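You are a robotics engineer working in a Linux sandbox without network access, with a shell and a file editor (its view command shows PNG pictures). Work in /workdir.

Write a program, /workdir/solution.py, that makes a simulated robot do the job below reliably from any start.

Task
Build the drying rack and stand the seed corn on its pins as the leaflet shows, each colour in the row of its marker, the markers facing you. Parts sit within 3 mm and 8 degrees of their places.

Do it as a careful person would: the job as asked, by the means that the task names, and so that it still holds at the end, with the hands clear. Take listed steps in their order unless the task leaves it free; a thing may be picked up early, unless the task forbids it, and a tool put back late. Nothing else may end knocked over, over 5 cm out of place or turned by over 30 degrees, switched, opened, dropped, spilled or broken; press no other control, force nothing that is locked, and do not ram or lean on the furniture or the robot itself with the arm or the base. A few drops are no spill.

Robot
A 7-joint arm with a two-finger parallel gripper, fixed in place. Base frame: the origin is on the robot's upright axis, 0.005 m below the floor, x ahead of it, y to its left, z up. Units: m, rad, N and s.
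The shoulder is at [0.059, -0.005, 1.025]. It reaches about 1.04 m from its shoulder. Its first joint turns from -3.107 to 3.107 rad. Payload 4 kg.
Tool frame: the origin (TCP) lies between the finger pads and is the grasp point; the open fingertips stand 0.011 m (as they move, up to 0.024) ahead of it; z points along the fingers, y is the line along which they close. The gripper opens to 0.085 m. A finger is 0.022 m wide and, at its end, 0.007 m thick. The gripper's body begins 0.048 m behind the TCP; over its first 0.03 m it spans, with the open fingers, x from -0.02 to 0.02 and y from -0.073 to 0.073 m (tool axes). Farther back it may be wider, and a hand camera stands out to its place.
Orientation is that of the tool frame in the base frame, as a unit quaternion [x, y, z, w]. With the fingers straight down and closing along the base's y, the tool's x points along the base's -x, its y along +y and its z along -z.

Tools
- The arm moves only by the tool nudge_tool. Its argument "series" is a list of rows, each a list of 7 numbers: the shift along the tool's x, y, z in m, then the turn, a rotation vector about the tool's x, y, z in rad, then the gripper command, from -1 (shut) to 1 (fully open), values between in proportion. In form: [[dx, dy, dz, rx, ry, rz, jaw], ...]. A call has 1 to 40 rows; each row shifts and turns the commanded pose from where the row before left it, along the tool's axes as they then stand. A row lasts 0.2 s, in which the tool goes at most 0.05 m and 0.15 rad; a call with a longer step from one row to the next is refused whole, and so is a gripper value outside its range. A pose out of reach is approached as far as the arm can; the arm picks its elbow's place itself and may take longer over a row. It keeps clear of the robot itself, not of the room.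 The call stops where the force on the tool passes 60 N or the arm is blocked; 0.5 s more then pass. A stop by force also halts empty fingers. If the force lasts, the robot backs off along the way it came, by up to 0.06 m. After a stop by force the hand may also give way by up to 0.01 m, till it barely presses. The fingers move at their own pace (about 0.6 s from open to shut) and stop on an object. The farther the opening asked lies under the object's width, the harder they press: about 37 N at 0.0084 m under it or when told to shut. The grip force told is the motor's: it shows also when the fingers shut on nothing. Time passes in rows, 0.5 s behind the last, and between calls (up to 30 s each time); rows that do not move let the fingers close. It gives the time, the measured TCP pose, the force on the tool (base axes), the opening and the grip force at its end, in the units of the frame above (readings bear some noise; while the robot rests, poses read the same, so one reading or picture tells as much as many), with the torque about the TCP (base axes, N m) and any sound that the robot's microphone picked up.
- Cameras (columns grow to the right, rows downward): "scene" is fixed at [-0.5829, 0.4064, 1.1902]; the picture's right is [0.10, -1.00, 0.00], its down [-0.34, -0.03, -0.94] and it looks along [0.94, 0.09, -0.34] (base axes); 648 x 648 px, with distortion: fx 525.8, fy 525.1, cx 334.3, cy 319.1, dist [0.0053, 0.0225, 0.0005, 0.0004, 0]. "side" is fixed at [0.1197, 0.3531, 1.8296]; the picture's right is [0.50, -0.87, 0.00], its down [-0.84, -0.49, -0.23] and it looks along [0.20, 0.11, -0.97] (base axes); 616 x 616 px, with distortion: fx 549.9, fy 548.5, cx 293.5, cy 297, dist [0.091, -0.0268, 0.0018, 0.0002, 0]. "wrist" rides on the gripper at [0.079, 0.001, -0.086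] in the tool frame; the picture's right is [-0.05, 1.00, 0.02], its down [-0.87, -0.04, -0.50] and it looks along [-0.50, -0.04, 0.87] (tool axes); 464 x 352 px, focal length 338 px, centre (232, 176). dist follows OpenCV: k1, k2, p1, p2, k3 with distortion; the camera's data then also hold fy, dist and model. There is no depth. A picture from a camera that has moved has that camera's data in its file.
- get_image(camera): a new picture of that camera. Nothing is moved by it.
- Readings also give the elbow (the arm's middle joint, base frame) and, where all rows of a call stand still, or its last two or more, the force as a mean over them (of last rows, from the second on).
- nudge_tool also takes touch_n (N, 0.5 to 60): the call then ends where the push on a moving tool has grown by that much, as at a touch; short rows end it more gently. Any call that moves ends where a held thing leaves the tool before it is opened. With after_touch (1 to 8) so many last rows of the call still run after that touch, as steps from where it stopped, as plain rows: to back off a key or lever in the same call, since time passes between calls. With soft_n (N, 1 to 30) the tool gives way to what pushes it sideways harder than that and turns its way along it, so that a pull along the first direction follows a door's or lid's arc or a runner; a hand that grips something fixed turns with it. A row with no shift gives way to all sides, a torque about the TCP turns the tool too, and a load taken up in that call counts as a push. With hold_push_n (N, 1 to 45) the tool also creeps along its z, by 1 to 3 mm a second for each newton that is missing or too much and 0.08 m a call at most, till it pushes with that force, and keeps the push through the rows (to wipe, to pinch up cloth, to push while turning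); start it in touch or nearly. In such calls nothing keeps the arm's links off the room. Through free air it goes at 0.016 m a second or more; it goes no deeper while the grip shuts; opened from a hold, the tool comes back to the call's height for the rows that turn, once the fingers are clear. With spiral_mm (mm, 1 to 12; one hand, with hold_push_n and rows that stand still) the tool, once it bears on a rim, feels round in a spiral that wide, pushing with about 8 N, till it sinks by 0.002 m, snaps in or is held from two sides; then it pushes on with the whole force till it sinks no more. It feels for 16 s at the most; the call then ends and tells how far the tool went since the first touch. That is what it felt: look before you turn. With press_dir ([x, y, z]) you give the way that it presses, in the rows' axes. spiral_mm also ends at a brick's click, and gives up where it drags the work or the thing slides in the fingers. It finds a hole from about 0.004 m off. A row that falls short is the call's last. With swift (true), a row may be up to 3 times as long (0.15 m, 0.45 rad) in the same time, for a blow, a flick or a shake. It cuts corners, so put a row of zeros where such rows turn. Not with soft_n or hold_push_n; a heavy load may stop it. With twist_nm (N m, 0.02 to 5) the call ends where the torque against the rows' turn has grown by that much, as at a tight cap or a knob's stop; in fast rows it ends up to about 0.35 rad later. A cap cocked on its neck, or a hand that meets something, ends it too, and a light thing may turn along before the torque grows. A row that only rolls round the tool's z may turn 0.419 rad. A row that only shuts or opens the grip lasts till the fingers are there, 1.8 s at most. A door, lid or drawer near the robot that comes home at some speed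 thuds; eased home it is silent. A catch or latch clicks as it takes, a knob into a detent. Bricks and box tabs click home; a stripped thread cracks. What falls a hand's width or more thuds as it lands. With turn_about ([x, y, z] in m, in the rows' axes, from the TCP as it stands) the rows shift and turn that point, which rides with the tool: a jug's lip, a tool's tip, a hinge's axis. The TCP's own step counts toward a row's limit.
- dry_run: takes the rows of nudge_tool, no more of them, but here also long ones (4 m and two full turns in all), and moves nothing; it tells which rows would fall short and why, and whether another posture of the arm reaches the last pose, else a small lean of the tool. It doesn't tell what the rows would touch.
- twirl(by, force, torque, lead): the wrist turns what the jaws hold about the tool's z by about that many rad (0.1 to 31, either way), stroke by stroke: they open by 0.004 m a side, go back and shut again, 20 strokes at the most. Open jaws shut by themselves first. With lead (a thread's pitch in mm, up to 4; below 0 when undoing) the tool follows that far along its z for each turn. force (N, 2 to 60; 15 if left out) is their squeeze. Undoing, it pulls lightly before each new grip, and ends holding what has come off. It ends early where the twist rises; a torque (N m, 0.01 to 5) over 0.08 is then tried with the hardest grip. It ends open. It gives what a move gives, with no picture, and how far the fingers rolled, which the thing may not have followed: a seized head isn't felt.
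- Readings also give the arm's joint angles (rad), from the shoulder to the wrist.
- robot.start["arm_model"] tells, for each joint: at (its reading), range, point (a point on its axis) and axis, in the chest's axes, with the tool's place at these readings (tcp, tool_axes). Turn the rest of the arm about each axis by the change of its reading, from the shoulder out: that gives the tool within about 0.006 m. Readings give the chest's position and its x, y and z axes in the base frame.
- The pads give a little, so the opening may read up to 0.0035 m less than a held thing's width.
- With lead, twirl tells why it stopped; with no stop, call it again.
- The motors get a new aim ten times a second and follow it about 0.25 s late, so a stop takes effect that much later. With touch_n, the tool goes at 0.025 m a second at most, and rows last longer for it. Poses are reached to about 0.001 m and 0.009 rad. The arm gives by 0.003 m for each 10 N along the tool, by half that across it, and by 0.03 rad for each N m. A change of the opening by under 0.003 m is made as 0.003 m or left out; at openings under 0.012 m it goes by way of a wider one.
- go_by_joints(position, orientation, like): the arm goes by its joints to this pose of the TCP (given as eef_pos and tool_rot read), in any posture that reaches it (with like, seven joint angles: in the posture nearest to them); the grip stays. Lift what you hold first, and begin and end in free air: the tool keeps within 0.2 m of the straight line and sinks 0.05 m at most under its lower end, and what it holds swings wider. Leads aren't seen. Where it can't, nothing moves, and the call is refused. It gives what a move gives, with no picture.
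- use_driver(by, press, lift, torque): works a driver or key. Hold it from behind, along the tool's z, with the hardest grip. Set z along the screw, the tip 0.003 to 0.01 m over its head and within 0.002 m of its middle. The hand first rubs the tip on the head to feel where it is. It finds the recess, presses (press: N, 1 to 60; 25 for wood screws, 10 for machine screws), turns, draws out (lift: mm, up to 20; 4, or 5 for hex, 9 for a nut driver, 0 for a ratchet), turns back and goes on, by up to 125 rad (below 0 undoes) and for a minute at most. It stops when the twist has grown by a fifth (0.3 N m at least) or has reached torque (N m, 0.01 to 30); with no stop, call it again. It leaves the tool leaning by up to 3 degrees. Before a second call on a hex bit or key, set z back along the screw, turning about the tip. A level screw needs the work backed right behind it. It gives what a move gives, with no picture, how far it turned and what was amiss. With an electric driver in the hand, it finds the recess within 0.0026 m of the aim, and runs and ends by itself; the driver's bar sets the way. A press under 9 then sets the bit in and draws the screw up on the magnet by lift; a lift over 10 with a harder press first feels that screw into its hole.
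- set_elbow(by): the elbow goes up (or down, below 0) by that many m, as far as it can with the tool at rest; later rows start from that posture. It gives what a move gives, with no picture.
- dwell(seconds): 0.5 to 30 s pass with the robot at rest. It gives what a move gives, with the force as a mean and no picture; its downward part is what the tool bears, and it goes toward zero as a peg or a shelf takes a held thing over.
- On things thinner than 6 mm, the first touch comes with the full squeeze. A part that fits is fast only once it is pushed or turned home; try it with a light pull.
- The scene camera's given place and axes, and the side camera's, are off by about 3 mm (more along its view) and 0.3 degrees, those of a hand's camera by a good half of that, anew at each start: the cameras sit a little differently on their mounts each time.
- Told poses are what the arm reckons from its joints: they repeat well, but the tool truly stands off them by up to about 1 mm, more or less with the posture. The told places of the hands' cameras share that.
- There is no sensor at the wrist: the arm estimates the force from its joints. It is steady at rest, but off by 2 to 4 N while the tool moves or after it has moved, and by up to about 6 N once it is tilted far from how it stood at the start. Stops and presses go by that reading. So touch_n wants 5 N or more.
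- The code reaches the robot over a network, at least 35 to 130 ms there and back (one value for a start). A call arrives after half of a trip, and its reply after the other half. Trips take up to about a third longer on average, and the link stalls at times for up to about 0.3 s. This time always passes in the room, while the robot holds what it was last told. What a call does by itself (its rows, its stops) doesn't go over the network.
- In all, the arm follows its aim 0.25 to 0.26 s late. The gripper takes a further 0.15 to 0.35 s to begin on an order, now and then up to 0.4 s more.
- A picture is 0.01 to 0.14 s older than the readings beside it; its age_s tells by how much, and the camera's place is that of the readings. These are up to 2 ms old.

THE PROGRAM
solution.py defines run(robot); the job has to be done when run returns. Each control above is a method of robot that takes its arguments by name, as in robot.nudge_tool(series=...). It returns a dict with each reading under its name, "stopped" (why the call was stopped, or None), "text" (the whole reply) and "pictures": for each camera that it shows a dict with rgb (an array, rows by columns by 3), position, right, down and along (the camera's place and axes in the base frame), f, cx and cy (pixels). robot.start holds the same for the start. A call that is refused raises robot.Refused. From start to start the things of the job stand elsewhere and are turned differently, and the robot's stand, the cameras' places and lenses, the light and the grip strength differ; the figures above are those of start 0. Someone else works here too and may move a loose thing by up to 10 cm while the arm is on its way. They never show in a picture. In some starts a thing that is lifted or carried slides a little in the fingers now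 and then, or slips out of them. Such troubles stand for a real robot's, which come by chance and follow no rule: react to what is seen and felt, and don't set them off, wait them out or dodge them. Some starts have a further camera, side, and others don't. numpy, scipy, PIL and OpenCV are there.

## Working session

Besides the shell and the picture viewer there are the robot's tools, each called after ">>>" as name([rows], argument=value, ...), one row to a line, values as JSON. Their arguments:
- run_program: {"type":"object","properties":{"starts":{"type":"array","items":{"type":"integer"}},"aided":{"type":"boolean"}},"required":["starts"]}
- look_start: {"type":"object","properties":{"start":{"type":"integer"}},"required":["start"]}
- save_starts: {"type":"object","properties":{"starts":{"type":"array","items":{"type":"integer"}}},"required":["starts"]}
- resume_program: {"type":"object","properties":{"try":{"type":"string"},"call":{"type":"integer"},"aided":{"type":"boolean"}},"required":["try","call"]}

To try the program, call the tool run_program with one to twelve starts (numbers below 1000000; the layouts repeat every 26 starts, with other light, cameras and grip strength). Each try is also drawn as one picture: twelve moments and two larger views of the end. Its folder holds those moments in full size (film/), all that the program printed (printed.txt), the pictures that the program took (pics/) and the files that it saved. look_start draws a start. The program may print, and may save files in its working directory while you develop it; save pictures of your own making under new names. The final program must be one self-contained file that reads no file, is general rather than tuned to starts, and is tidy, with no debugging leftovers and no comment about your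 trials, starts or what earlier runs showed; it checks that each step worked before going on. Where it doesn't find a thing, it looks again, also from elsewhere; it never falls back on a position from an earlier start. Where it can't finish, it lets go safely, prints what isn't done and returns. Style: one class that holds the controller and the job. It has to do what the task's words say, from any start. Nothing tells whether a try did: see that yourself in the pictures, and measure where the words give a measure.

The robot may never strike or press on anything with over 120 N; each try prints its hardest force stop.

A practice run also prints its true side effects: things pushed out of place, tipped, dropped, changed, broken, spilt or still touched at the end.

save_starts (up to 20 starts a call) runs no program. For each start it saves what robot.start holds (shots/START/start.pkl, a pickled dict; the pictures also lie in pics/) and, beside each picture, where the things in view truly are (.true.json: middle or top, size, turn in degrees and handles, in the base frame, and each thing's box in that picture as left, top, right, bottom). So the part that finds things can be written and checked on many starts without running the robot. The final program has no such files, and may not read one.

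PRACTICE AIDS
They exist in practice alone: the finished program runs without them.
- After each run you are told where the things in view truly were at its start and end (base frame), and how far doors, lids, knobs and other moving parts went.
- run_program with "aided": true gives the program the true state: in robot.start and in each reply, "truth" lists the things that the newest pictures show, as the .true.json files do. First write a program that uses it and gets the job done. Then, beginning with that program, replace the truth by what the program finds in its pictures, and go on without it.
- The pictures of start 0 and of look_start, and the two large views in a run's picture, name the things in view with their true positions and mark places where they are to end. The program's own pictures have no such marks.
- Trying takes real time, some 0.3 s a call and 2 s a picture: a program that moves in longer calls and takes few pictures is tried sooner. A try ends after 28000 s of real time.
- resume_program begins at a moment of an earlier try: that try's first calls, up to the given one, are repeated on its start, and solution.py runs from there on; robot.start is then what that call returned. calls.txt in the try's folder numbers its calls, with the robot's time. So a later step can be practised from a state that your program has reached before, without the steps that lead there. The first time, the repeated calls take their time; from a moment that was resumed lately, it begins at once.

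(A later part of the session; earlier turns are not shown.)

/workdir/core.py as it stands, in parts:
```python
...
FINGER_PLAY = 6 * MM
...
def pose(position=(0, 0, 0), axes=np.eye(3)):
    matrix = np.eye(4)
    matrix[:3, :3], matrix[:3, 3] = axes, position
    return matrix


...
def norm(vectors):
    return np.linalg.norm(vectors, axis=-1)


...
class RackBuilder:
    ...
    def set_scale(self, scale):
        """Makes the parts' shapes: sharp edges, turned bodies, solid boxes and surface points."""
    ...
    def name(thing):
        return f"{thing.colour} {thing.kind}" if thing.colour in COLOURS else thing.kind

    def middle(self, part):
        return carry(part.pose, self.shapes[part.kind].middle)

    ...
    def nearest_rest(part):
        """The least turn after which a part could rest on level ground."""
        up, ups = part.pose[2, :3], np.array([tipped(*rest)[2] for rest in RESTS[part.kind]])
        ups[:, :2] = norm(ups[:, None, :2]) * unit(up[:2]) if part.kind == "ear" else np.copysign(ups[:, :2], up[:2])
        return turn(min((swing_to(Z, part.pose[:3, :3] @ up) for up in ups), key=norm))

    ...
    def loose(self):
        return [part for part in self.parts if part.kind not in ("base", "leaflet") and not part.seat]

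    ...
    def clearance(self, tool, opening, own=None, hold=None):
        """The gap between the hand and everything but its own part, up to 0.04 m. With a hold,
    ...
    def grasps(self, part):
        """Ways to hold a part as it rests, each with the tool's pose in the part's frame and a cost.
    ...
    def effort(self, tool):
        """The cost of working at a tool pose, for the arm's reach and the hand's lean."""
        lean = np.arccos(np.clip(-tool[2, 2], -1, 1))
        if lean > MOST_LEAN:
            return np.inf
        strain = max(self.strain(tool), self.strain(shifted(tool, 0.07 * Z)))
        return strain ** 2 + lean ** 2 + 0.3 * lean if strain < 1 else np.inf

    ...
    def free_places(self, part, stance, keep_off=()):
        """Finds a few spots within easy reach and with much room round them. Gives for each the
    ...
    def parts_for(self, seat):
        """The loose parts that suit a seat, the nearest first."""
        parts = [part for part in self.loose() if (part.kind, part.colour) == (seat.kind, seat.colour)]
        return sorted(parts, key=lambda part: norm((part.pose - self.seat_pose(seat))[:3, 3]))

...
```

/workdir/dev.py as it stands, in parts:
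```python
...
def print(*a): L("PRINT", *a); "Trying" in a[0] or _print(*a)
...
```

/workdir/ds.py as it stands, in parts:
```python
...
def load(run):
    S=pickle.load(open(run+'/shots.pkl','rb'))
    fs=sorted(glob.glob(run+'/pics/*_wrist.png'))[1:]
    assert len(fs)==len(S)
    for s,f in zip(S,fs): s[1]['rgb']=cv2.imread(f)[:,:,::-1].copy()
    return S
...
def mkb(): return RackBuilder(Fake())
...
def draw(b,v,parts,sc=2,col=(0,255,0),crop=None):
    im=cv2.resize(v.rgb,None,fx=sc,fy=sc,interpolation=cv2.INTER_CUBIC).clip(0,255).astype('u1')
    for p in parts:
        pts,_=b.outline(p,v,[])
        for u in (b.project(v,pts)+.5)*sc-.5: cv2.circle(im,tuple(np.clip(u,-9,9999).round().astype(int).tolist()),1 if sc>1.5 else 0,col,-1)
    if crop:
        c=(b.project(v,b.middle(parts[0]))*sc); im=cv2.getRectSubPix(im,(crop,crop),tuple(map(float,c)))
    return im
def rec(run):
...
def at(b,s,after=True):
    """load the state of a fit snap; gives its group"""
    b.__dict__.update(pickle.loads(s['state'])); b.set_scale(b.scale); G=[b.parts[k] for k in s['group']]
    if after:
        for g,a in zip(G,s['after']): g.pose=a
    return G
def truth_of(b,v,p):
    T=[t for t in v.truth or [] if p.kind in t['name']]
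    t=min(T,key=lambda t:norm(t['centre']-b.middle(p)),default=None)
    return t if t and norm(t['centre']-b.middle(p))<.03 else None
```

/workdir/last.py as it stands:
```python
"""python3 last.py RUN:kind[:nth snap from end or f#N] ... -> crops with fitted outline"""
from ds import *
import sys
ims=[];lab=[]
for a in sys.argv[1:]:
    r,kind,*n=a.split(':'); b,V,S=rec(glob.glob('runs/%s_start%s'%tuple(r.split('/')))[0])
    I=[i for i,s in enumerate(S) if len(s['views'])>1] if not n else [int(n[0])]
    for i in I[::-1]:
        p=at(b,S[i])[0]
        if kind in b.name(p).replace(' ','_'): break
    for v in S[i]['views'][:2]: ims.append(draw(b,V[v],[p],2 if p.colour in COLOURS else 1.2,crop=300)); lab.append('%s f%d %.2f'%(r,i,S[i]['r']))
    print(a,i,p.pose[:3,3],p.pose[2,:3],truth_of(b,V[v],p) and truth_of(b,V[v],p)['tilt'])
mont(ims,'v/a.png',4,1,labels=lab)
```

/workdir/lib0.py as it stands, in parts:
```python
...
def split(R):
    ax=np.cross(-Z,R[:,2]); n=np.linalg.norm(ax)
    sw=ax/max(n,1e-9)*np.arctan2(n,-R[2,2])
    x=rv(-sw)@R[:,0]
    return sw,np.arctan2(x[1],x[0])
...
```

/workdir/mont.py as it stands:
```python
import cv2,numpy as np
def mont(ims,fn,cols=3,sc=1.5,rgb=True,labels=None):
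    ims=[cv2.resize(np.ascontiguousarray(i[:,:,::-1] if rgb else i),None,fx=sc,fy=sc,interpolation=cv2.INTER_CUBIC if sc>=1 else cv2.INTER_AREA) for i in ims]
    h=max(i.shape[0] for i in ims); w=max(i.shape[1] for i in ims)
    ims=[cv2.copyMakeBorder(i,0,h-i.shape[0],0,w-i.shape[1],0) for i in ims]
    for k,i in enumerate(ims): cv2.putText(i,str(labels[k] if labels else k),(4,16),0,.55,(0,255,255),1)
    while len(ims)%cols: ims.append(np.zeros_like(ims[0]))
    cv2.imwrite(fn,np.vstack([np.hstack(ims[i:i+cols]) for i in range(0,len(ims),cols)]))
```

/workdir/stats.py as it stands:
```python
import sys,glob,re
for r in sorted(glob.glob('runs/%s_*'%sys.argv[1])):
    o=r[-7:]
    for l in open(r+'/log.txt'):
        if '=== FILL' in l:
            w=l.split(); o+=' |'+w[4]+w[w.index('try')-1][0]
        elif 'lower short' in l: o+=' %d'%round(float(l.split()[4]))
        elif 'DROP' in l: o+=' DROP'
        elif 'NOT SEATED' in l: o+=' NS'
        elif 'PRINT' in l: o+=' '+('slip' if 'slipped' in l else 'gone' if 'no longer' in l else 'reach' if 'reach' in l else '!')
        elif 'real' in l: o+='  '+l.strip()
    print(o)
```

>>> run_program(starts=[59,60,62,63,64,65,67,68,69,71], aided=true)

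```text
start 59: the program ran to its end; ended at 500 s after 288 calls; force stops 0; side effects: none; picture: runs/018_start59/film.png
truly, at the start (base frame, m): drying rack base middle [0.469, 0.342, 0.749], turned 29.0 degrees; stepped side middle [0.327, 0.652, 0.792], turned 107.0 degrees; stepped side middle [0.34, 0.611, 0.792], turned 107.0 degrees; pin rail middle [0.353, 0.569, 0.768], turned -163.0 degrees; blue name marker middle [0.528, 0.052, 0.774], turned -122.0 degrees; blue corn ear middle [0.737, 0.062, 0.795], turned -86.0 degrees; blue corn ear middle [0.815, 0.04, 0.795], turned 80.0 degrees; blue corn ear middle [0.585, 0.105, 0.795], turned 150.0 degrees; pin rail middle [0.371, 0.536, 0.768], turned -162.0 degrees; yellow name marker middle [0.646, 0.062, 0.774], turned 103.0 degrees; yellow corn ear middle [0.667, 0.229, 0.788], turned -6.0 degrees; yellow corn ear middle [0.7, -0.065, 0.788], turned 30.0 degrees; yellow corn ear middle [0.618, -0.003, 0.795], turned -17.0 degrees; pin rail middle [0.386, 0.491, 0.768], turned -160.0 degrees; red name marker middle [0.673, -0.119, 0.749], turned -151.0 degrees; red corn ear middle [0.506, 0.009, 0.788], turned 150.0 degrees
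truly, at the end (base frame, m): drying rack base middle [0.456, 0.275, 0.749], turned -38.0 degrees; stepped side middle [0.31, 0.548, 0.776], turned 108.0 degrees; stepped side middle [0.562, 0.193, 0.792], turned -38.0 degrees; pin rail middle [0.359, 0.549, 0.766], turned -162.0 degrees; blue name marker middle [0.528, 0.052, 0.774], turned -122.0 degrees; blue corn ear middle [0.737, 0.062, 0.795], turned -86.0 degrees; blue corn ear middle [0.815, 0.04, 0.795], turned 80.0 degrees; blue corn ear middle [0.585, 0.105, 0.795], turned 150.0 degrees; pin rail middle [0.372, 0.537, 0.768], turned -162.0 degrees; yellow name marker middle [0.646, 0.062, 0.774], turned 103.0 degrees; yellow corn ear middle [0.667, 0.229, 0.788], turned -6.0 degrees; yellow corn ear middle [0.7, -0.065, 0.788], turned 30.0 degrees; yellow corn ear middle [0.618, -0.003, 0.795], turned -17.0 degrees; pin rail middle [0.386, 0.491, 0.768], turned -160.0 degrees; red name marker middle [0.673, -0.119, 0.749], turned -151.0 degrees; red corn ear middle [0.506, 0.009, 0.788], turned 150.0 degrees
Not in place: side, rail, rail, rail, red marker, yellow marker, blue marker, red ear, red ear, red ear, yellow ear, yellow ear, yellow ear, blue ear, blue ear, blue ear

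start 60: the program ran to its end; ended at 1476 s after 861 calls; force stops 0; side effects: none; picture: runs/018_start60/film.png
truly, at the start (base frame, m): drying rack base middle [0.328, 0.465, 0.742], turned -41.0 degrees; stepped side middle [0.052, 0.724, 0.785], turned 139.0 degrees; stepped side middle [0.084, 0.696, 0.785], turned 139.0 degrees; pin rail middle [0.126, 0.665, 0.761], turned 51.0 degrees; red name marker middle [0.426, 0.102, 0.758], turned 117.0 degrees; red corn ear middle [0.619, 0.028, 0.748], turned -127.0 degrees; red corn ear middle [0.465, 0.318, 0.78], turned -56.0 degrees; red corn ear middle [0.661, 0.231, 0.788], turned 88.0 degrees; pin rail middle [0.15, 0.638, 0.761], turned 49.0 degrees; yellow name marker middle [0.483, 0.106, 0.766], turned 39.0 degrees; yellow corn ear middle [0.578, 0.389, 0.78], turned -120.0 degrees; yellow corn ear middle [0.587, 0.18, 0.788], turned -94.0 degrees; yellow corn ear middle [0.558, 0.017, 0.748], turned 37.0 degrees; pin rail middle [0.176, 0.607, 0.761], turned -128.0 degrees; blue name marker middle [0.415, 0.186, 0.766], turned -10.0 degrees; blue corn ear middle [0.627, 0.358, 0.78], turned -134.0 degrees
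truly, at the end (base frame, m): drying rack base middle [0.328, 0.465, 0.742], turned -41.0 degrees; stepped side middle [0.43, 0.377, 0.785], turned -41.0 degrees; stepped side middle [0.226, 0.554, 0.785], turned -41.0 degrees; pin rail middle [0.29, 0.421, 0.787], turned 139.0 degrees; red name marker middle [0.218, 0.484, 0.81], turned 139.0 degrees; red corn ear middle [0.363, 0.358, 0.832], turned 69.0 degrees; red corn ear middle [0.265, 0.442, 0.832], turned -7.0 degrees; red corn ear middle [0.315, 0.401, 0.832], turned -148.0 degrees; pin rail middle [0.366, 0.509, 0.835], turned -41.0 degrees; yellow name marker middle [0.255, 0.527, 0.834], turned -41.0 degrees; yellow corn ear middle [0.4, 0.402, 0.856], turned 99.0 degrees; yellow corn ear middle [0.304, 0.486, 0.856], turned -45.0 degrees; yellow corn ear middle [0.352, 0.445, 0.856], turned -102.0 degrees; pin rail middle [0.328, 0.465, 0.811], turned 139.0 degrees; blue name marker middle [0.294, 0.573, 0.858], turned -41.0 degrees; blue corn ear middle [0.391, 0.488, 0.88], turned 65.0 degrees
The rack is built and filled.

start 62: the program ran to its end; ended at 2927 s after 1524 calls; force stops 0; side effects: none; picture: runs/018_start62/film.png
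truly, at the start (base frame, m): drying rack base middle [0.347, 0.513, 0.745], turned -30.0 degrees; stepped side middle [0.055, 0.759, 0.785], turned 135.0 degrees; stepped side middle [0.084, 0.73, 0.785], turned 135.0 degrees; pin rail middle [0.111, 0.688, 0.762], turned 32.0 degrees; red name marker middle [0.477, 0.102, 0.76], turned -170.0 degrees; red corn ear middle [0.727, 0.31, 0.781], turned 55.0 degrees; red corn ear middle [0.507, 0.364, 0.788], turned 31.0 degrees; red corn ear middle [0.503, 0.254, 0.788], turned 78.0 degrees; pin rail middle [0.036, 0.791, 0.755], turned 46.0 degrees; yellow name marker middle [0.446, 0.208, 0.768], turned 126.0 degrees; yellow corn ear middle [0.576, 0.457, 0.781], turned -16.0 degrees; yellow corn ear middle [0.411, 0.159, 0.781], turned 99.0 degrees; yellow corn ear middle [0.613, 0.242, 0.788], turned 31.0 degrees; pin rail middle [0.168, 0.638, 0.762], turned -134.0 degrees; blue name marker middle [0.366, 0.224, 0.76], turned 78.0 degrees; blue corn ear middle [0.677, 0.358, 0.781], turned 7.0 degrees
truly, at the end (base frame, m): drying rack base middle [0.347, 0.513, 0.745], turned -30.0 degrees; stepped side middle [0.458, 0.45, 0.785], turned -30.0 degrees; stepped side middle [0.236, 0.576, 0.785], turned -30.0 degrees; pin rail middle [0.251, 0.373, 0.745], turned 131.0 degrees; red name marker middle [0.242, 0.509, 0.809], turned 150.0 degrees; red corn ear middle [0.4, 0.42, 0.83], turned 159.0 degrees; red corn ear middle [0.294, 0.48, 0.83], turned 61.0 degrees; red corn ear middle [0.348, 0.45, 0.83], turned -148.0 degrees; pin rail middle [0.347, 0.513, 0.81], turned 150.0 degrees; yellow name marker middle [0.075, 0.584, 0.768], turned -90.0 degrees; yellow corn ear middle [0.426, 0.469, 0.853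], turned 59.0 degrees; yellow corn ear middle [0.32, 0.529, 0.853], turned 101.0 degrees; yellow corn ear middle [0.374, 0.499, 0.853], turned 31.0 degrees; pin rail middle [0.321, 0.465, 0.787], turned 150.0 degrees; blue name marker middle [0.366, 0.224, 0.76], turned 78.0 degrees; blue corn ear middle [0.677, 0.358, 0.781], turned 7.0 degrees
Not in place: rail, blue marker, yellow marker, blue ear, blue ear, blue ear

start 63: the program ran to its end; ended at 1249 s after 777 calls; force stops 0; side effects: none; picture: runs/018_start63/film.png
truly, at the start (base frame, m): drying rack base middle [0.35, 0.531, 0.751], turned -40.0 degrees; stepped side middle [0.011, 0.725, 0.794], turned 147.0 degrees; stepped side middle [0.047, 0.702, 0.794], turned 147.0 degrees; pin rail middle [0.09, 0.675, 0.77], turned 56.0 degrees; blue name marker middle [0.446, 0.31, 0.775], turned 8.0 degrees; blue corn ear middle [0.682, 0.497, 0.789], turned -102.0 degrees; blue corn ear middle [0.722, 0.348, 0.789], turned -13.0 degrees; blue corn ear middle [0.52, 0.367, 0.797], turned 17.0 degrees; pin rail middle [0.126, 0.653, 0.77], turned -122.0 degrees; yellow name marker middle [0.594, 0.406, 0.775], turned 86.0 degrees; yellow corn ear middle [0.664, 0.605, 0.789], turned 40.0 degrees; yellow corn ear middle [0.608, 0.353, 0.797], turned -135.0 degrees; yellow corn ear middle [0.654, 0.315, 0.797], turned -28.0 degrees; pin rail middle [0.157, 0.632, 0.77], turned -123.0 degrees; red name marker middle [0.649, 0.225, 0.767], turned -161.0 degrees; red corn ear middle [0.734, 0.401, 0.797], turned 112.0 degrees
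truly, at the end (base frame, m): drying rack base middle [0.349, 0.531, 0.751], turned -41.0 degrees; stepped side middle [0.248, 0.619, 0.794], turned -41.0 degrees; stepped side middle [0.451, 0.443, 0.794], turned -41.0 degrees; pin rail middle [0.312, 0.488, 0.796], turned 139.0 degrees; blue name marker middle [0.238, 0.551, 0.819], turned -41.0 degrees; blue corn ear middle [0.384, 0.426, 0.841], turned -55.0 degrees; blue corn ear middle [0.336, 0.467, 0.841], turned 49.0 degrees; blue corn ear middle [0.287, 0.509, 0.841], turned 65.0 degrees; pin rail middle [0.349, 0.531, 0.82], turned 139.0 degrees; yellow name marker middle [0.277, 0.595, 0.843], turned 139.0 degrees; yellow corn ear middle [0.422, 0.468, 0.865], turned 73.0 degrees; yellow corn ear middle [0.325, 0.553, 0.865], turned -87.0 degrees; yellow corn ear middle [0.373, 0.511, 0.865], turned 109.0 degrees; pin rail middle [0.388, 0.574, 0.844], turned 139.0 degrees; red name marker middle [0.316, 0.637, 0.867], turned -41.0 degrees; red corn ear middle [0.46, 0.512, 0.889], turned 129.0 degrees
The rack is built and filled.

start 64: the program ran to its end; ended at 490 s after 291 calls; force stops 0; side effects: none; picture: runs/018_start64/film.png
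truly, at the start (base frame, m): drying rack base middle [0.389, 0.358, 0.74], turned -158.0 degrees; stepped side middle [0.186, 0.737, 0.781], turned 124.0 degrees; stepped side middle [0.21, 0.703, 0.781], turned 124.0 degrees; pin rail middle [0.233, 0.678, 0.758], turned -143.0 degrees; red name marker middle [0.573, 0.137, 0.763], turned 18.0 degrees; red corn ear middle [0.653, 0.088, 0.784], turned 99.0 degrees; red corn ear middle [0.542, 0.206, 0.784], turned 159.0 degrees; red corn ear middle [0.49, 0.099, 0.784], turned 80.0 degrees; pin rail middle [0.261, 0.638, 0.758], turned -141.0 degrees; yellow name marker middle [0.446, 0.084, 0.763], turned 78.0 degrees; yellow corn ear middle [0.579, 0.245, 0.784], turned 87.0 degrees; yellow corn ear middle [0.614, 0.068, 0.784], turned 90.0 degrees; yellow corn ear middle [0.508, 0.057, 0.784], turned -54.0 degrees; pin rail middle [0.317, 0.574, 0.756], turned -166.0 degrees; blue name marker middle [0.36, 0.152, 0.756], turned 140.0 degrees; blue corn ear middle [0.748, 0.248, 0.777], turned 165.0 degrees
truly, at the end (base frame, m): drying rack base middle [0.383, 0.378, 0.74], turned -41.0 degrees; stepped side middle [0.212, 0.693, 0.76], turned 124.0 degrees; stepped side middle [0.481, 0.293, 0.781], turned -41.0 degrees; pin rail middle [0.24, 0.669, 0.76], turned -143.0 degrees; red name marker middle [0.573, 0.137, 0.763], turned 18.0 degrees; red corn ear middle [0.653, 0.088, 0.784], turned 99.0 degrees; red corn ear middle [0.542, 0.206, 0.784], turned 159.0 degrees; red corn ear middle [0.49, 0.099, 0.784], turned 80.0 degrees; pin rail middle [0.261, 0.638, 0.758], turned -141.0 degrees; yellow name marker middle [0.446, 0.084, 0.763], turned 78.0 degrees; yellow corn ear middle [0.579, 0.245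, 0.784], turned 87.0 degrees; yellow corn ear middle [0.614, 0.068, 0.784], turned 90.0 degrees; yellow corn ear middle [0.508, 0.057, 0.784], turned -54.0 degrees; pin rail middle [0.317, 0.574, 0.756], turned -166.0 degrees; blue name marker middle [0.36, 0.152, 0.756], turned 140.0 degrees; blue corn ear middle [0.748, 0.248, 0.777], turned 165.0 degrees
Not in place: side, rail, rail, rail, blue marker, yellow marker, red marker, blue ear, blue ear, blue ear, yellow ear, yellow ear, yellow ear, red ear, red ear, red ear

start 65: the program ran to its end; ended at 346 s after 186 calls; force stops 0; side effects: none; picture: runs/018_start65/film.png
truly, at the start (base frame, m): drying rack base middle [0.353, 0.396, 0.757], turned -28.0 degrees; stepped side middle [0.045, 0.62, 0.797], turned 154.0 degrees; stepped side middle [0.081, 0.603, 0.797], turned 154.0 degrees; pin rail middle [0.113, 0.584, 0.775], turned -116.0 degrees; red name marker middle [0.582, 0.166, 0.78], turned 50.0 degrees; red corn ear middle [0.69, 0.201, 0.8], turned -36.0 degrees; red corn ear middle [0.48, 0.205, 0.8], turned -155.0 degrees; red corn ear middle [0.505, 0.114, 0.793], turned -136.0 degrees; pin rail middle [0.151, 0.562, 0.775], turned -117.0 degrees; yellow name marker middle [0.564, 0.066, 0.772], turned 17.0 degrees; yellow corn ear middle [0.587, 0.373, 0.793], turned 160.0 degrees; yellow corn ear middle [0.76, 0.31, 0.793], turned -112.0 degrees; yellow corn ear middle [0.744, 0.151, 0.763], turned -28.0 degrees; pin rail middle [0.194, 0.557, 0.775], turned -119.0 degrees; blue name marker middle [0.426, 0.183, 0.772], turned 69.0 degrees; blue corn ear middle [0.677, 0.268, 0.8], turned 126.0 degrees
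truly, at the end (base frame, m): drying rack base middle [0.353, 0.396, 0.757], turned -28.0 degrees; stepped side middle [0.465, 0.335, 0.797], turned -28.0 degrees; stepped side middle [0.181, 0.496, 0.782], turned -91.0 degrees; pin rail middle [0.113, 0.584, 0.775], turned -116.0 degrees; red name marker middle [0.582, 0.166, 0.78], turned 50.0 degrees; red corn ear middle [0.69, 0.201, 0.8], turned -36.0 degrees; red corn ear middle [0.48, 0.205, 0.8], turned -155.0 degrees; red corn ear middle [0.505, 0.114, 0.793], turned -136.0 degrees; pin rail middle [0.15, 0.563, 0.775], turned -117.0 degrees; yellow name marker middle [0.564, 0.066, 0.772], turned 17.0 degrees; yellow corn ear middle [0.587, 0.373, 0.793], turned 160.0 degrees; yellow corn ear middle [0.76, 0.31, 0.793], turned -112.0 degrees; yellow corn ear middle [0.744, 0.151, 0.763], turned -28.0 degrees; pin rail middle [0.194, 0.557, 0.775], turned -119.0 degrees; blue name marker middle [0.426, 0.183, 0.772], turned 69.0 degrees; blue corn ear middle [0.677, 0.268, 0.8], turned 126.0 degrees
Not in place: side, rail, rail, rail, blue marker, yellow marker, red marker, blue ear, blue ear, blue ear, yellow ear, yellow ear, yellow ear, red ear, red ear, red ear

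start 67: the program ran to its end; ended at 1840 s after 1140 calls; force stops 0; side effects: none; picture: runs/018_start67/film.png
truly, at the start (base frame, m): drying rack base middle [0.216, 0.486, 0.74], turned -127.0 degrees; stepped side middle [-0.098, 0.693, 0.782], turned 148.0 degrees; stepped side middle [-0.063, 0.671, 0.782], turned 148.0 degrees; pin rail middle [-0.028, 0.66, 0.759], turned -120.0 degrees; yellow name marker middle [0.424, 0.267, 0.764], turned 117.0 degrees; yellow corn ear middle [0.592, 0.542, 0.777], turned -158.0 degrees; yellow corn ear middle [0.501, 0.127, 0.777], turned -147.0 degrees; yellow corn ear middle [0.617, 0.278, 0.777], turned -178.0 degrees; pin rail middle [0.009, 0.626, 0.759], turned -122.0 degrees; blue name marker middle [0.333, 0.245, 0.756], turned -23.0 degrees; blue corn ear middle [0.547, 0.413, 0.785], turned -129.0 degrees; blue corn ear middle [0.574, 0.204, 0.777], turned 24.0 degrees; blue corn ear middle [0.432, 0.323, 0.785], turned -85.0 degrees; pin rail middle [0.04, 0.596, 0.759], turned -124.0 degrees; red name marker middle [0.401, 0.207, 0.756], turned -72.0 degrees; red corn ear middle [0.44, 0.171, 0.777], turned 152.0 degrees
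truly, at the end (base frame, m): drying rack base middle [0.265, 0.436, 0.74], turned -31.0 degrees; stepped side middle [0.154, 0.504, 0.782], turned -31.0 degrees; stepped side middle [0.377, 0.369, 0.782], turned -31.0 degrees; pin rail middle [0.236, 0.389, 0.784], turned 149.0 degrees; yellow name marker middle [0.158, 0.437, 0.806], turned -31.0 degrees; yellow corn ear middle [0.263, 0.374, 0.827], turned -142.0 degrees; yellow corn ear middle [0.211, 0.406, 0.827], turned -26.0 degrees; yellow corn ear middle [0.315, 0.342, 0.827], turned 65.0 degrees; pin rail middle [0.266, 0.436, 0.807], turned 149.0 degrees; blue name marker middle [0.187, 0.484, 0.829], turned -31.0 degrees; blue corn ear middle [0.239, 0.452, 0.851], turned -81.0 degrees; blue corn ear middle [0.293, 0.42, 0.851], turned 11.0 degrees; blue corn ear middle [0.344, 0.388, 0.851], turned -98.0 degrees; pin rail middle [0.294, 0.485, 0.83], turned 149.0 degrees; red name marker middle [0.215, 0.533, 0.853], turned 148.0 degrees; red corn ear middle [0.32, 0.468, 0.874], turned 137.0 degrees
The rack is built and filled.

start 68: the program ran to its end; ended at 456 s after 292 calls; force stops 0; side effects: none; picture: runs/018_start68/film.png
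truly, at the start (base frame, m): drying rack base middle [0.277, 0.505, 0.753], turned -138.0 degrees; stepped side middle [-0.038, 0.761, 0.793], turned 136.0 degrees; stepped side middle [-0.009, 0.733, 0.793], turned 136.0 degrees; pin rail middle [0.011, 0.7, 0.771], turned -131.0 degrees; blue name marker middle [0.361, 0.282, 0.768], turned 154.0 degrees; blue corn ear middle [0.589, 0.508, 0.789], turned -154.0 degrees; blue corn ear middle [0.445, 0.362, 0.797], turned 142.0 degrees; blue corn ear middle [0.364, 0.375, 0.789], turned -132.0 degrees; pin rail middle [0.051, 0.675, 0.771], turned -134.0 degrees; yellow name marker middle [0.427, 0.298, 0.776], turned 101.0 degrees; yellow corn ear middle [0.505, 0.548, 0.789], turned 0.0 degrees; yellow corn ear middle [0.408, 0.242, 0.789], turned -138.0 degrees; yellow corn ear middle [0.528, 0.301, 0.797], turned 71.0 degrees; pin rail middle [0.091, 0.651, 0.771], turned -137.0 degrees; red name marker middle [0.457, 0.171, 0.753], turned 174.0 degrees; red corn ear middle [0.62, 0.363, 0.797], turned 120.0 degrees
truly, at the end (base frame, m): drying rack base middle [0.282, 0.543, 0.753], turned 157.0 degrees; stepped side middle [0.399, 0.492, 0.793], turned -23.0 degrees; stepped side middle [0.096, 0.729, 0.794], turned 65.0 degrees; pin rail middle [0.011, 0.7, 0.771], turned -131.0 degrees; blue name marker middle [0.361, 0.282, 0.768], turned 154.0 degrees; blue corn ear middle [0.589, 0.508, 0.789], turned -154.0 degrees; blue corn ear middle [0.445, 0.362, 0.797], turned 142.0 degrees; blue corn ear middle [0.364, 0.375, 0.789], turned -132.0 degrees; pin rail middle [0.051, 0.675, 0.771], turned -134.0 degrees; yellow name marker middle [0.427, 0.298, 0.776], turned 101.0 degrees; yellow corn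 ear middle [0.505, 0.548, 0.789], turned 0.0 degrees; yellow corn ear middle [0.408, 0.242, 0.789], turned -138.0 degrees; yellow corn ear middle [0.528, 0.301, 0.797], turned 71.0 degrees; pin rail middle [0.091, 0.651, 0.771], turned -137.0 degrees; red name marker middle [0.457, 0.171, 0.753], turned 174.0 degrees; red corn ear middle [0.62, 0.363, 0.797], turned 120.0 degrees
Not in place: side, rail, rail, rail, red marker, yellow marker, blue marker, red ear, red ear, red ear, yellow ear, yellow ear, yellow ear, blue ear, blue ear, blue ear

start 69: the program ran to its end; ended at 846 s after 507 calls; force stops 0; side effects: seed rail2 was dropped, not set down; picture: runs/018_start69/film.png
truly, at the start (base frame, m): drying rack base middle [0.274, 0.485, 0.756], turned -123.0 degrees; stepped side middle [-0.092, 0.674, 0.796], turned 158.0 degrees; stepped side middle [-0.056, 0.659, 0.796], turned 158.0 degrees; pin rail middle [-0.017, 0.643, 0.774], turned -112.0 degrees; blue name marker middle [0.396, 0.271, 0.779], turned -49.0 degrees; blue corn ear middle [0.588, 0.49, 0.792], turned 125.0 degrees; blue corn ear middle [0.464, 0.333, 0.799], turned 151.0 degrees; blue corn ear middle [0.408, 0.347, 0.799], turned -89.0 degrees; pin rail middle [0.021, 0.635, 0.774], turned -112.0 degrees; yellow name marker middle [0.547, 0.162, 0.772], turned 161.0 degrees; yellow corn ear middle [0.513, 0.435, 0.799], turned 35.0 degrees; yellow corn ear middle [0.42, 0.19, 0.792], turned -45.0 degrees; yellow corn ear middle [0.527, 0.306, 0.799], turned 59.0 degrees; pin rail middle [0.056, 0.613, 0.774], turned -112.0 degrees; red name marker middle [0.447, 0.239, 0.779], turned -100.0 degrees; red corn ear middle [0.66, 0.434, 0.792],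 turned 170.0 degrees
truly, at the end (base frame, m): drying rack base middle [0.27, 0.489, 0.756], turned -22.0 degrees; stepped side middle [0.386, 0.442, 0.796], turned -22.0 degrees; stepped side middle [0.163, 0.678, 0.761], turned -80.0 degrees; pin rail middle [-0.017, 0.643, 0.774], turned -112.0 degrees; blue name marker middle [0.396, 0.271, 0.779], turned -49.0 degrees; blue corn ear middle [0.588, 0.49, 0.792], turned 125.0 degrees; blue corn ear middle [0.464, 0.333, 0.799], turned 151.0 degrees; blue corn ear middle [0.408, 0.347, 0.799], turned -89.0 degrees; pin rail middle [0.218, 0.346, 0.767], turned 159.0 degrees; yellow name marker middle [0.547, 0.162, 0.772], turned 161.0 degrees; yellow corn ear middle [0.513, 0.435, 0.799], turned 35.0 degrees; yellow corn ear middle [0.42, 0.19, 0.792], turned -45.0 degrees; yellow corn ear middle [0.527, 0.306, 0.799], turned 59.0 degrees; pin rail middle [0.366, 0.63, 0.76], turned -25.0 degrees; red name marker middle [0.447, 0.239, 0.779], turned -100.0 degrees; red corn ear middle [0.66, 0.434, 0.792], turned 170.0 degrees
Not in place: side, rail, rail, rail, red marker, yellow marker, blue marker, red ear, red ear, red ear, yellow ear, yellow ear, yellow ear, blue ear, blue ear, blue ear

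start 71: the program ran to its end; ended at 352 s after 193 calls; force stops 0; side effects: none; picture: runs/018_start71/film.png
truly, at the start (base frame, m): drying rack base middle [0.515, 0.283, 0.743], turned -72.0 degrees; stepped side middle [0.26, 0.613, 0.785], turned 117.0 degrees; stepped side middle [0.279, 0.576, 0.785], turned 117.0 degrees; pin rail middle [0.299, 0.537, 0.761], turned -153.0 degrees; blue name marker middle [0.451, 0.053, 0.753], turned 133.0 degrees; blue corn ear middle [0.735, 0.075, 0.788], turned -71.0 degrees; blue corn ear middle [0.724, -0.11, 0.749], turned -154.0 degrees; blue corn ear middle [0.535, 0.058, 0.788], turned 132.0 degrees; pin rail middle [0.316, 0.508, 0.761], turned -153.0 degrees; yellow name marker middle [0.564, -0.154, 0.759], turned 113.0 degrees; yellow corn ear middle [0.721, 0.19, 0.78], turned 61.0 degrees; yellow corn ear middle [0.686, 0.043, 0.788], turned -87.0 degrees; yellow corn ear middle [0.812, 0.026, 0.78], turned -150.0 degrees; pin rail middle [0.336, 0.463, 0.761], turned -153.0 degrees; red name marker middle [0.621, -0.095, 0.767], turned 35.0 degrees; red corn ear middle [0.575, -0.039, 0.788], turned -120.0 degrees
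truly, at the end (base frame, m): drying rack base middle [0.515, 0.283, 0.743], turned -72.0 degrees; stepped side middle [0.342, 0.599, 0.772], turned 10.0 degrees; stepped side middle [0.554, 0.159, 0.785], turned -72.0 degrees; pin rail middle [0.299, 0.537, 0.761], turned -153.0 degrees; blue name marker middle [0.451, 0.053, 0.753], turned 133.0 degrees; blue corn ear middle [0.735, 0.075, 0.788], turned -71.0 degrees; blue corn ear middle [0.724, -0.11, 0.749], turned -154.0 degrees; blue corn ear middle [0.535, 0.058, 0.788], turned 132.0 degrees; pin rail middle [0.316, 0.508, 0.761], turned -153.0 degrees; yellow name marker middle [0.564, -0.154, 0.759], turned 113.0 degrees; yellow corn ear middle [0.721, 0.19, 0.78], turned 61.0 degrees; yellow corn ear middle [0.686, 0.043, 0.788], turned -87.0 degrees; yellow corn ear middle [0.812, 0.026, 0.78], turned -150.0 degrees; pin rail middle [0.336, 0.463, 0.761], turned -153.0 degrees; red name marker middle [0.621, -0.095, 0.767], turned 35.0 degrees; red corn ear middle [0.575, -0.039, 0.788], turned -120.0 degrees
Not in place: side, rail, rail, rail, red marker, yellow marker, blue marker, red ear, red ear, red ear, yellow ear, yellow ear, yellow ear, blue ear, blue ear, blue ear
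```

```bash
cd /workdir && export OMP_NUM_THREADS=1 && python3 stats.py 018 | cut -c1-420; python3 last.py 018/59:side 018/64:side 018/65:side 018/68:side 018/69:side 018/71:side; for s in 59 64 65 68 69 71; do grep -E "DROP|hunt.*side" runs/018_start$s/log.txt | sed -n 2,5p | cut -c1-120; done
```

```text
start59 |0s 7 8 7 NS |0s NS 4 1 NS |0s |1s DROP slip |1s reach |1s reach |1s reach |1s reach |1s reach !  288 499s real 648 cpu 119
start60 |0s DROP slip |0s 0 |1s 0 |1s -1 NS |1s NS 2 |2r DROP slip |2r 0 |3r 0 |4r 0 |5m DROP slip |5m 0 |5m 0 |5m 1 |6m 1 |7m 1 |8e 1 |9e 2 |10e 1 |11e DROP slip |11e 1 |12e 3 |13e 0 |13e 1 |14e 2 |15e 2 |16e 2 !  861 1476s real 1589 cpu 179
start62 |0s DROP slip |0s 1 |1s -1 |2r -1 |3r DROP slip |3r 0 |4r 0 |4r 0 |4r 0 |4r 0 |4r gone |4r 1 |4r -1 |4r 0 |4r 0 |4r 0 |4r 3 |4r 0 |4r 0 |4r 0 |4r 0 |4r 0 |4r 3 |4r 0 |4r 0 |4r 0 |6m DROP slip |6m 0 |6m 1 |6m 1 |6m 0 |6m 2 |6m 0 |6m 1 |6m 1 |6m 0 |6m 0 |6m 1 |6m 1 |6m 0 |6m 1 |6m 0 |6m 1 |6m 0 |6m 2 |6m 0 |7m 1 |11e 1 |12e 0 |13e 1 |14e 1 |15e 1 |16e 2 !  1524 2927s real 3071 cpu 625
start63 |0s DROP slip |0s 1 NS |0s 8 8 4 NS |0s |1s 6 4 5 |2r DROP slip |2r 6 2 NS |2r |3r 2 NS |2r |4r 1 |5m 2 |6m DROP slip |6m 2 NS |2r |7m 5 |8e 2 |9e 2 |10e 2 |11e 2 |12e 2 |13e 3 |14e DROP slip |14e 2 |15e 2 |16e 2 !  777 1248s real 1362 cpu 120
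start64 |0s 0 |1s DROP slip |1s reach |1s reach |1s reach |1s reach |1s reach !  291 490s real 696 cpu 135
start65 |0s -2 |1s DROP slip |1s reach |1s reach |1s reach |1s reach |1s reach !  186 345s real 489 cpu 93
start67 gone |0s 8 9 2 NS |0s NS 5 6 -1 NS |0s NS 6 7 -1 NS |0s NS 32 32 32 30 31 30 31 32 31 11 12 11 ! 14 |0s 2 |1s DROP slip |1s 0 |2r 0 |3r 0 |4r DROP slip |4r -1 |4r 0 |5m 1 |6m DROP slip |6m 2 |7m 2 |8e 2 |9e 1 NS |6m NS 2 |10e 3 NS |6m NS 2 |11e 2 |12e 2 |13e 1 |14e DROP slip |14e 1 |15e 2 |16e 2 !  1140 1840s real 1898 cpu 179
start68 |0s DROP slip |0s 6 9 7 NS |0s NS 10 8 6 NS |0s |1s reach |1s reach |1s reach |1s reach |1s reach !  292 456s real 633 cpu 104
start69 |0s DROP slip |0s 0 |1s 1 |1s 1 |1s 1 |1s 1 |1s 0 |1s 0 |1s 1 |1s slip |1s 2 |1s 1 |1s reach |1s reach |1s reach !  507 846s real 992 cpu 138
start71 |0s -2 |1s DROP slip |1s reach |1s reach |1s reach |1s reach |1s reach !  193 351s real 470 cpu 77
018/59:side 940 [0.56 0.19 0.75] [ 0.   -0.01  1.  ] 0
018/64:side 924 [0.48 0.29 0.74] [-0. -0.  1.] 0
018/65:side 800 [0.47 0.34 0.75] [-0.   -0.01  1.  ] 0
018/68:side 864 [0.4  0.49 0.75] [-0.01  0.01  1.  ] 0
018/69:side 766 [0.39 0.44 0.76] [-0.   -0.01  1.  ] 0
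018/71:side 718 [0.55 0.16 0.74] [ 0. -0.  1.] 0
212 346s DROP 1 side 7 24 [350.6 557.1 817.0 | yaw 151.42 tilt 5.74]
226 364s hunt s#17 side wood 1 v68-73 ['0.82L'] 
58 92s hunt s#9 side wood 2 v9-22 ['0.71', '0.70'] 
207 315s DROP 1 side 3 30 [202.5 711.6 838.5 | yaw -162.36 tilt 6.89]
221 333s hunt s#16 side wood 1 v71-76 ['0.78L'] 
113 217s DROP 1 side 10 27 [160.1 548.4 826.5 | yaw 171.17 tilt 0.28]
126 234s hunt s#13 side wood 1 v39-44 [] MISSING
126 234s hunt s#14 side wood 1 v39-44 ['0.77L'] 
129 201s DROP 0 side 6 26 [133.0 688.2 818.1 | yaw -173.40 tilt 5.93]
144 217s hunt s#12 side wood 1 v48-53 [] MISSING
144 217s hunt s#13 side wood 1 v48-53 ['0.87L'] 
153 219s DROP 0 side 10 27 [176.6 607.7 825.6 | yaw 175.64 tilt 0.00]
167 237s hunt s#12 side wood 1 v60-65 ['0.88L'] 
115 223s DROP 1 side 8 28 [340.4 556.5 811.3 | yaw 148.90 tilt 0.15]
129 242s hunt s#14 side wood 1 v39-44 ['0.84L'] 
```

```bash
cd /workdir && export OMP_NUM_THREADS=1 && cat > loose.py <<'E'
"""python3 loose.py 018/59:side ... -> last inspect view of a loose part of that kind"""
from ds import *
import sys
ims=[];lab=[]
for a in sys.argv[1:]:
    r,kind=a.split(':'); b,V,S=rec(glob.glob('runs/%s_start%s'%tuple(r.split('/')))[0])
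    for i in range(len(S))[::-1]:
        p=at(b,S[i])[0] if S[i]['group'] else None
        if p and kind in b.name(p).replace(' ','_') and not p.seat and len(S[i]['views'])>1: break
    v=S[i]['views'][0]; ims.append(draw(b,V[v],[p],1)); lab.append('%s f%d %.2f'%(r,i,S[i]['r']))
    print(a,i,p.pose[:3,3],p.pose[2,:3],truth_of(b,V[v],p) and truth_of(b,V[v],p)['tilt'])
mont(ims,'v/a.png',3,1,labels=lab)
E
python3 loose.py 018/59:side 018/64:side 018/65:side 018/68:side 018/69:side 018/71:side
```

```text
018/59:side 937 [0.33 0.58 0.77] [-0.14 -0.98  0.12] 84
018/64:side 921 [0.19 0.73 0.75] [-0.01 -0.98  0.21] 76
018/65:side 798 [0.2  0.53 0.8 ] [ 0.18 -0.9  -0.39] 113
018/68:side 862 [0.1  0.69 0.79] [-0.    1.    0.01] 90
018/69:side 763 [0.19 0.65 0.77] [ 0.1   0.99 -0.12] 98
018/71:side 716 [0.32 0.56 0.76] [-0.21  0.96  0.2 ] 79
```

View /workdir/v/a.png

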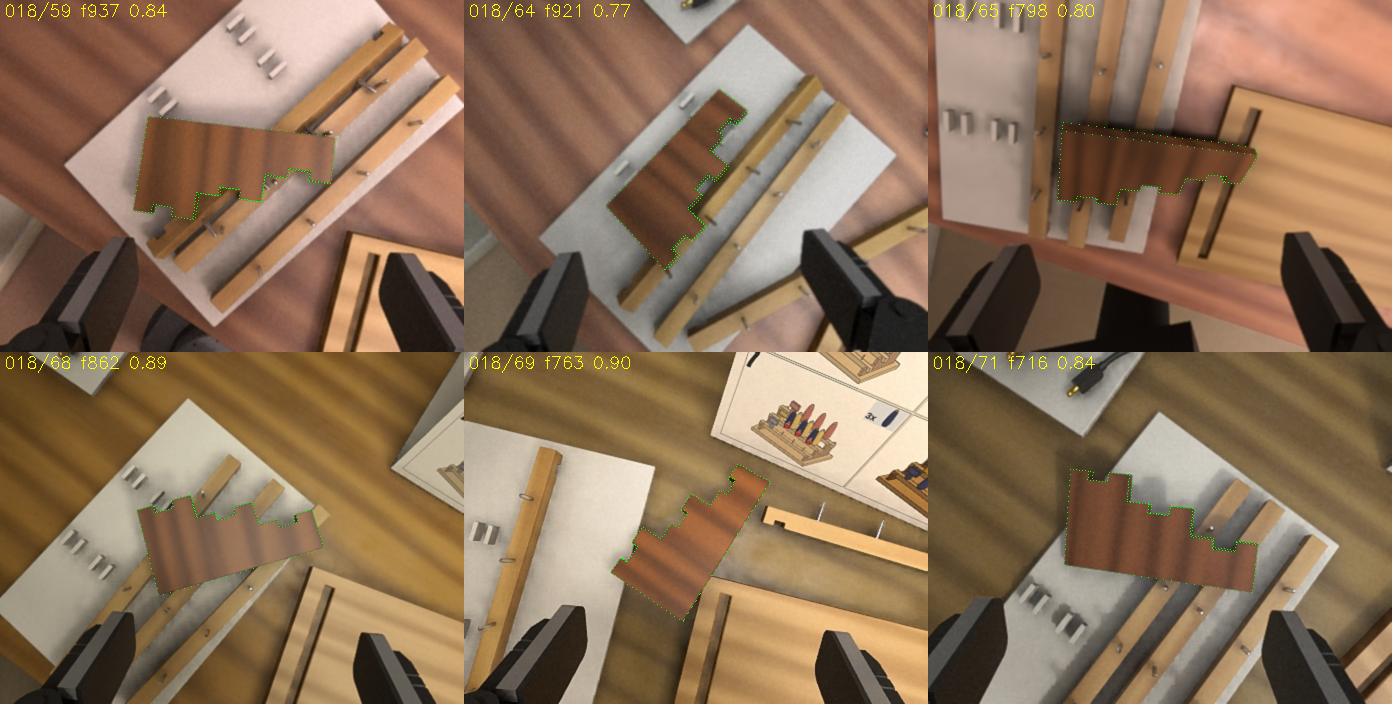

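```bash
cd /workdir && export OMP_NUM_THREADS=1 && cat > t_why.py <<'E'
from ds import *
import time,sys,collections
for r in sys.argv[1:]:
    states,floor=pickle.load(open('runs/%s/states.pkl'%r,'rb')); b=mkb()
    b.__dict__.update(pickle.loads([s for s in states if s[1]=='fill'][-1][2])); b.floor=floor; b.set_scale(b.scale); b.failed_grasps=[]
    seat=[s for s in b.seats if not s.part][0]; p=b.parts_for(seat)[0]
    G=collections.defaultdict(list)
    for g in b.grasps(p): G[round(g.width*1e3)].append(g)
    o=[]
    for w,gs in G.items():
        ok=[g for g in gs if b.effort(p.pose@g.hold)<9]; c=sorted(round(1e3*b.clearance(p.pose@g.hold,g.width+FINGER_PLAY,p)) for g in ok)
        o.append('w%d n%d reach%d clear%s'%(w,len(gs),len(ok),c[-3:]))
    F=b.free_places(p,b.nearest_rest(p)@p.pose[:3,:3])
    print(r,'dist %.2f'%norm((b.middle(p)-b.shoulder)[:2]),*o,'places',[len(f) for f in F],sep=' | ')
E
python3 t_why.py 018_start{59,64,65,68,69,71}; grep -E "pick |PRINT|DROP|seat " runs/018_start69/log.txt | cut -c1-170 | sed -n 1,24p
```

```text
018_start59 | dist 0.60 | w63 n16 reach16 clear[-2, -2, -2] | places | [12, 1, 1, 1]
018_start64 | dist 0.71 | w61 n20 reach6 clear[-1, -1, -1] | places | [12, 2, 1]
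018_start65 | dist 0.51 | w60 n12 reach7 clear[-4, -4, -4] | places | [12, 1]
018_start68 | dist 0.73 | w60 n14 reach2 clear[7, 7] | places | [12, 1]
018_start69 | dist 0.69 | w59 n12 reach4 clear[4, 6, 6] | w52 n2 reach0 clear[] | places | [12]
018_start71 | dist 0.66 | w62 n16 reach16 clear[1, 1, 1] | places | [12, 1, 1]
142 196s pick s#11 side [-54.7 658.8 755.2 | yaw -112.34 tilt 0.05] sure 0.86 cost 1.0 gap 5/35 lean 0/0 strain 0.5/0.0 [39.  0. 68.]
153 219s DROP 0 side 10 27 [176.6 607.7 825.6 | yaw 175.64 tilt 0.00]
153 219s PRINT Trying again: the side slipped out of the fingers.
179 260s pick s#14 side [-91.6 673.9 755.3 | yaw -112.41 tilt 0.05] sure 0.85 cost 0.4 gap 40/17 lean 10/10 strain 0.4/0.0 [ 7.  0. 52.]
202 302s   seat side ok [0.5 -0.1 0.6 | yaw 0.15 tilt 0.40] f#631 v74 0.88
210 313s pick s#16 rail [56.8 612.7 755.8 | yaw 67.71 tilt 0.01] sure 0.90 cost 0.4 gap 6/7 lean 0/0 strain 0.0/0.0 [-0.  0. 26.]
236 357s pick s#18 rail [370.3 597.1 747.4 | yaw -22.01 tilt 0.05] sure 0.92 cost 0.1 gap 9/9 lean 0/0 strain 0.0/0.0 [ 0.  0. 26.]
262 407s pick s#20 rail [358.3 603.6 747.4 | yaw 157.82 tilt 0.02] sure 0.92 cost 0.1 gap 9/9 lean 0/0 strain 0.0/0.0 [ 0.  0. 26.]
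288 451s pick s#22 rail [358.4 603.8 747.6 | yaw 158.17 tilt 0.02] sure 0.92 cost 0.1 gap 9/9 lean 0/0 strain 0.0/0.0 [-0.  0. 26.]
314 501s pick s#24 rail [358.5 604.3 747.6 | yaw -21.47 tilt 0.03] sure 0.92 cost 2.8 gap 9/1 lean 10/10 strain 0.0/0.0 [-3.  0. 28.]
340 551s pick s#26 rail [339.0 588.8 747.5 | yaw 158.38 tilt 0.03] sure 0.93 cost 2.9 gap 1/9 lean 10/10 strain 0.0/0.0 [-3.  0. 28.]
366 602s pick s#28 rail [359.0 603.8 747.5 | yaw -21.66 tilt 0.04] sure 0.92 cost 0.1 gap 9/9 lean 0/0 strain 0.0/0.0 [ 0.  0. 26.]
392 655s pick s#30 rail [358.6 604.4 747.5 | yaw 158.62 tilt 0.00] sure 0.93 cost 2.8 gap 9/1 lean 10/10 strain 0.0/0.0 [ 3.  0. 28.]
401 674s PRINT Trying again: the rail slipped out of the fingers.
419 703s   seat side ok [0.3 0.0 0.6 | yaw 0.13 tilt 0.14] f#729 v121 0.89
427 716s pick s#33 rail [21.6 634.2 755.3 | yaw 68.00 tilt 0.02] sure 0.89 cost 3.0 gap 19/16 lean 0/0 strain 0.0/0.0 [ 0.  0. 37.]
453 762s pick s#35 rail [353.7 583.3 747.5 | yaw -21.40 tilt 0.03] sure 0.92 cost 2.6 gap 1/9 lean 0/0 strain 0.0/0.0 [ 0.  0. 26.]
471 794s PRINT Trying again: no side is within reach.
483 814s   seat side ok [0.3 -0.4 0.3 | yaw 0.02 tilt 0.43] f#754 v136 0.89
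483 814s PRINT Trying again: no side is within reach.
495 829s   seat side ok [0.3 -0.0 0.7 | yaw 0.16 tilt 0.13] f#760 v141 0.89
495 829s PRINT Trying again: no side is within reach.
507 846s   seat side ok [0.3 -0.0 1.7 | yaw 0.09 tilt 0.40] f#766 v146 0.89
507 846s PRINT Not in place: side, rail, rail, rail, red marker, yellow marker, blue marker, red ear, red ear, red ear, yellow ear, yellow ear, yellow ear, blue ear, blue
```

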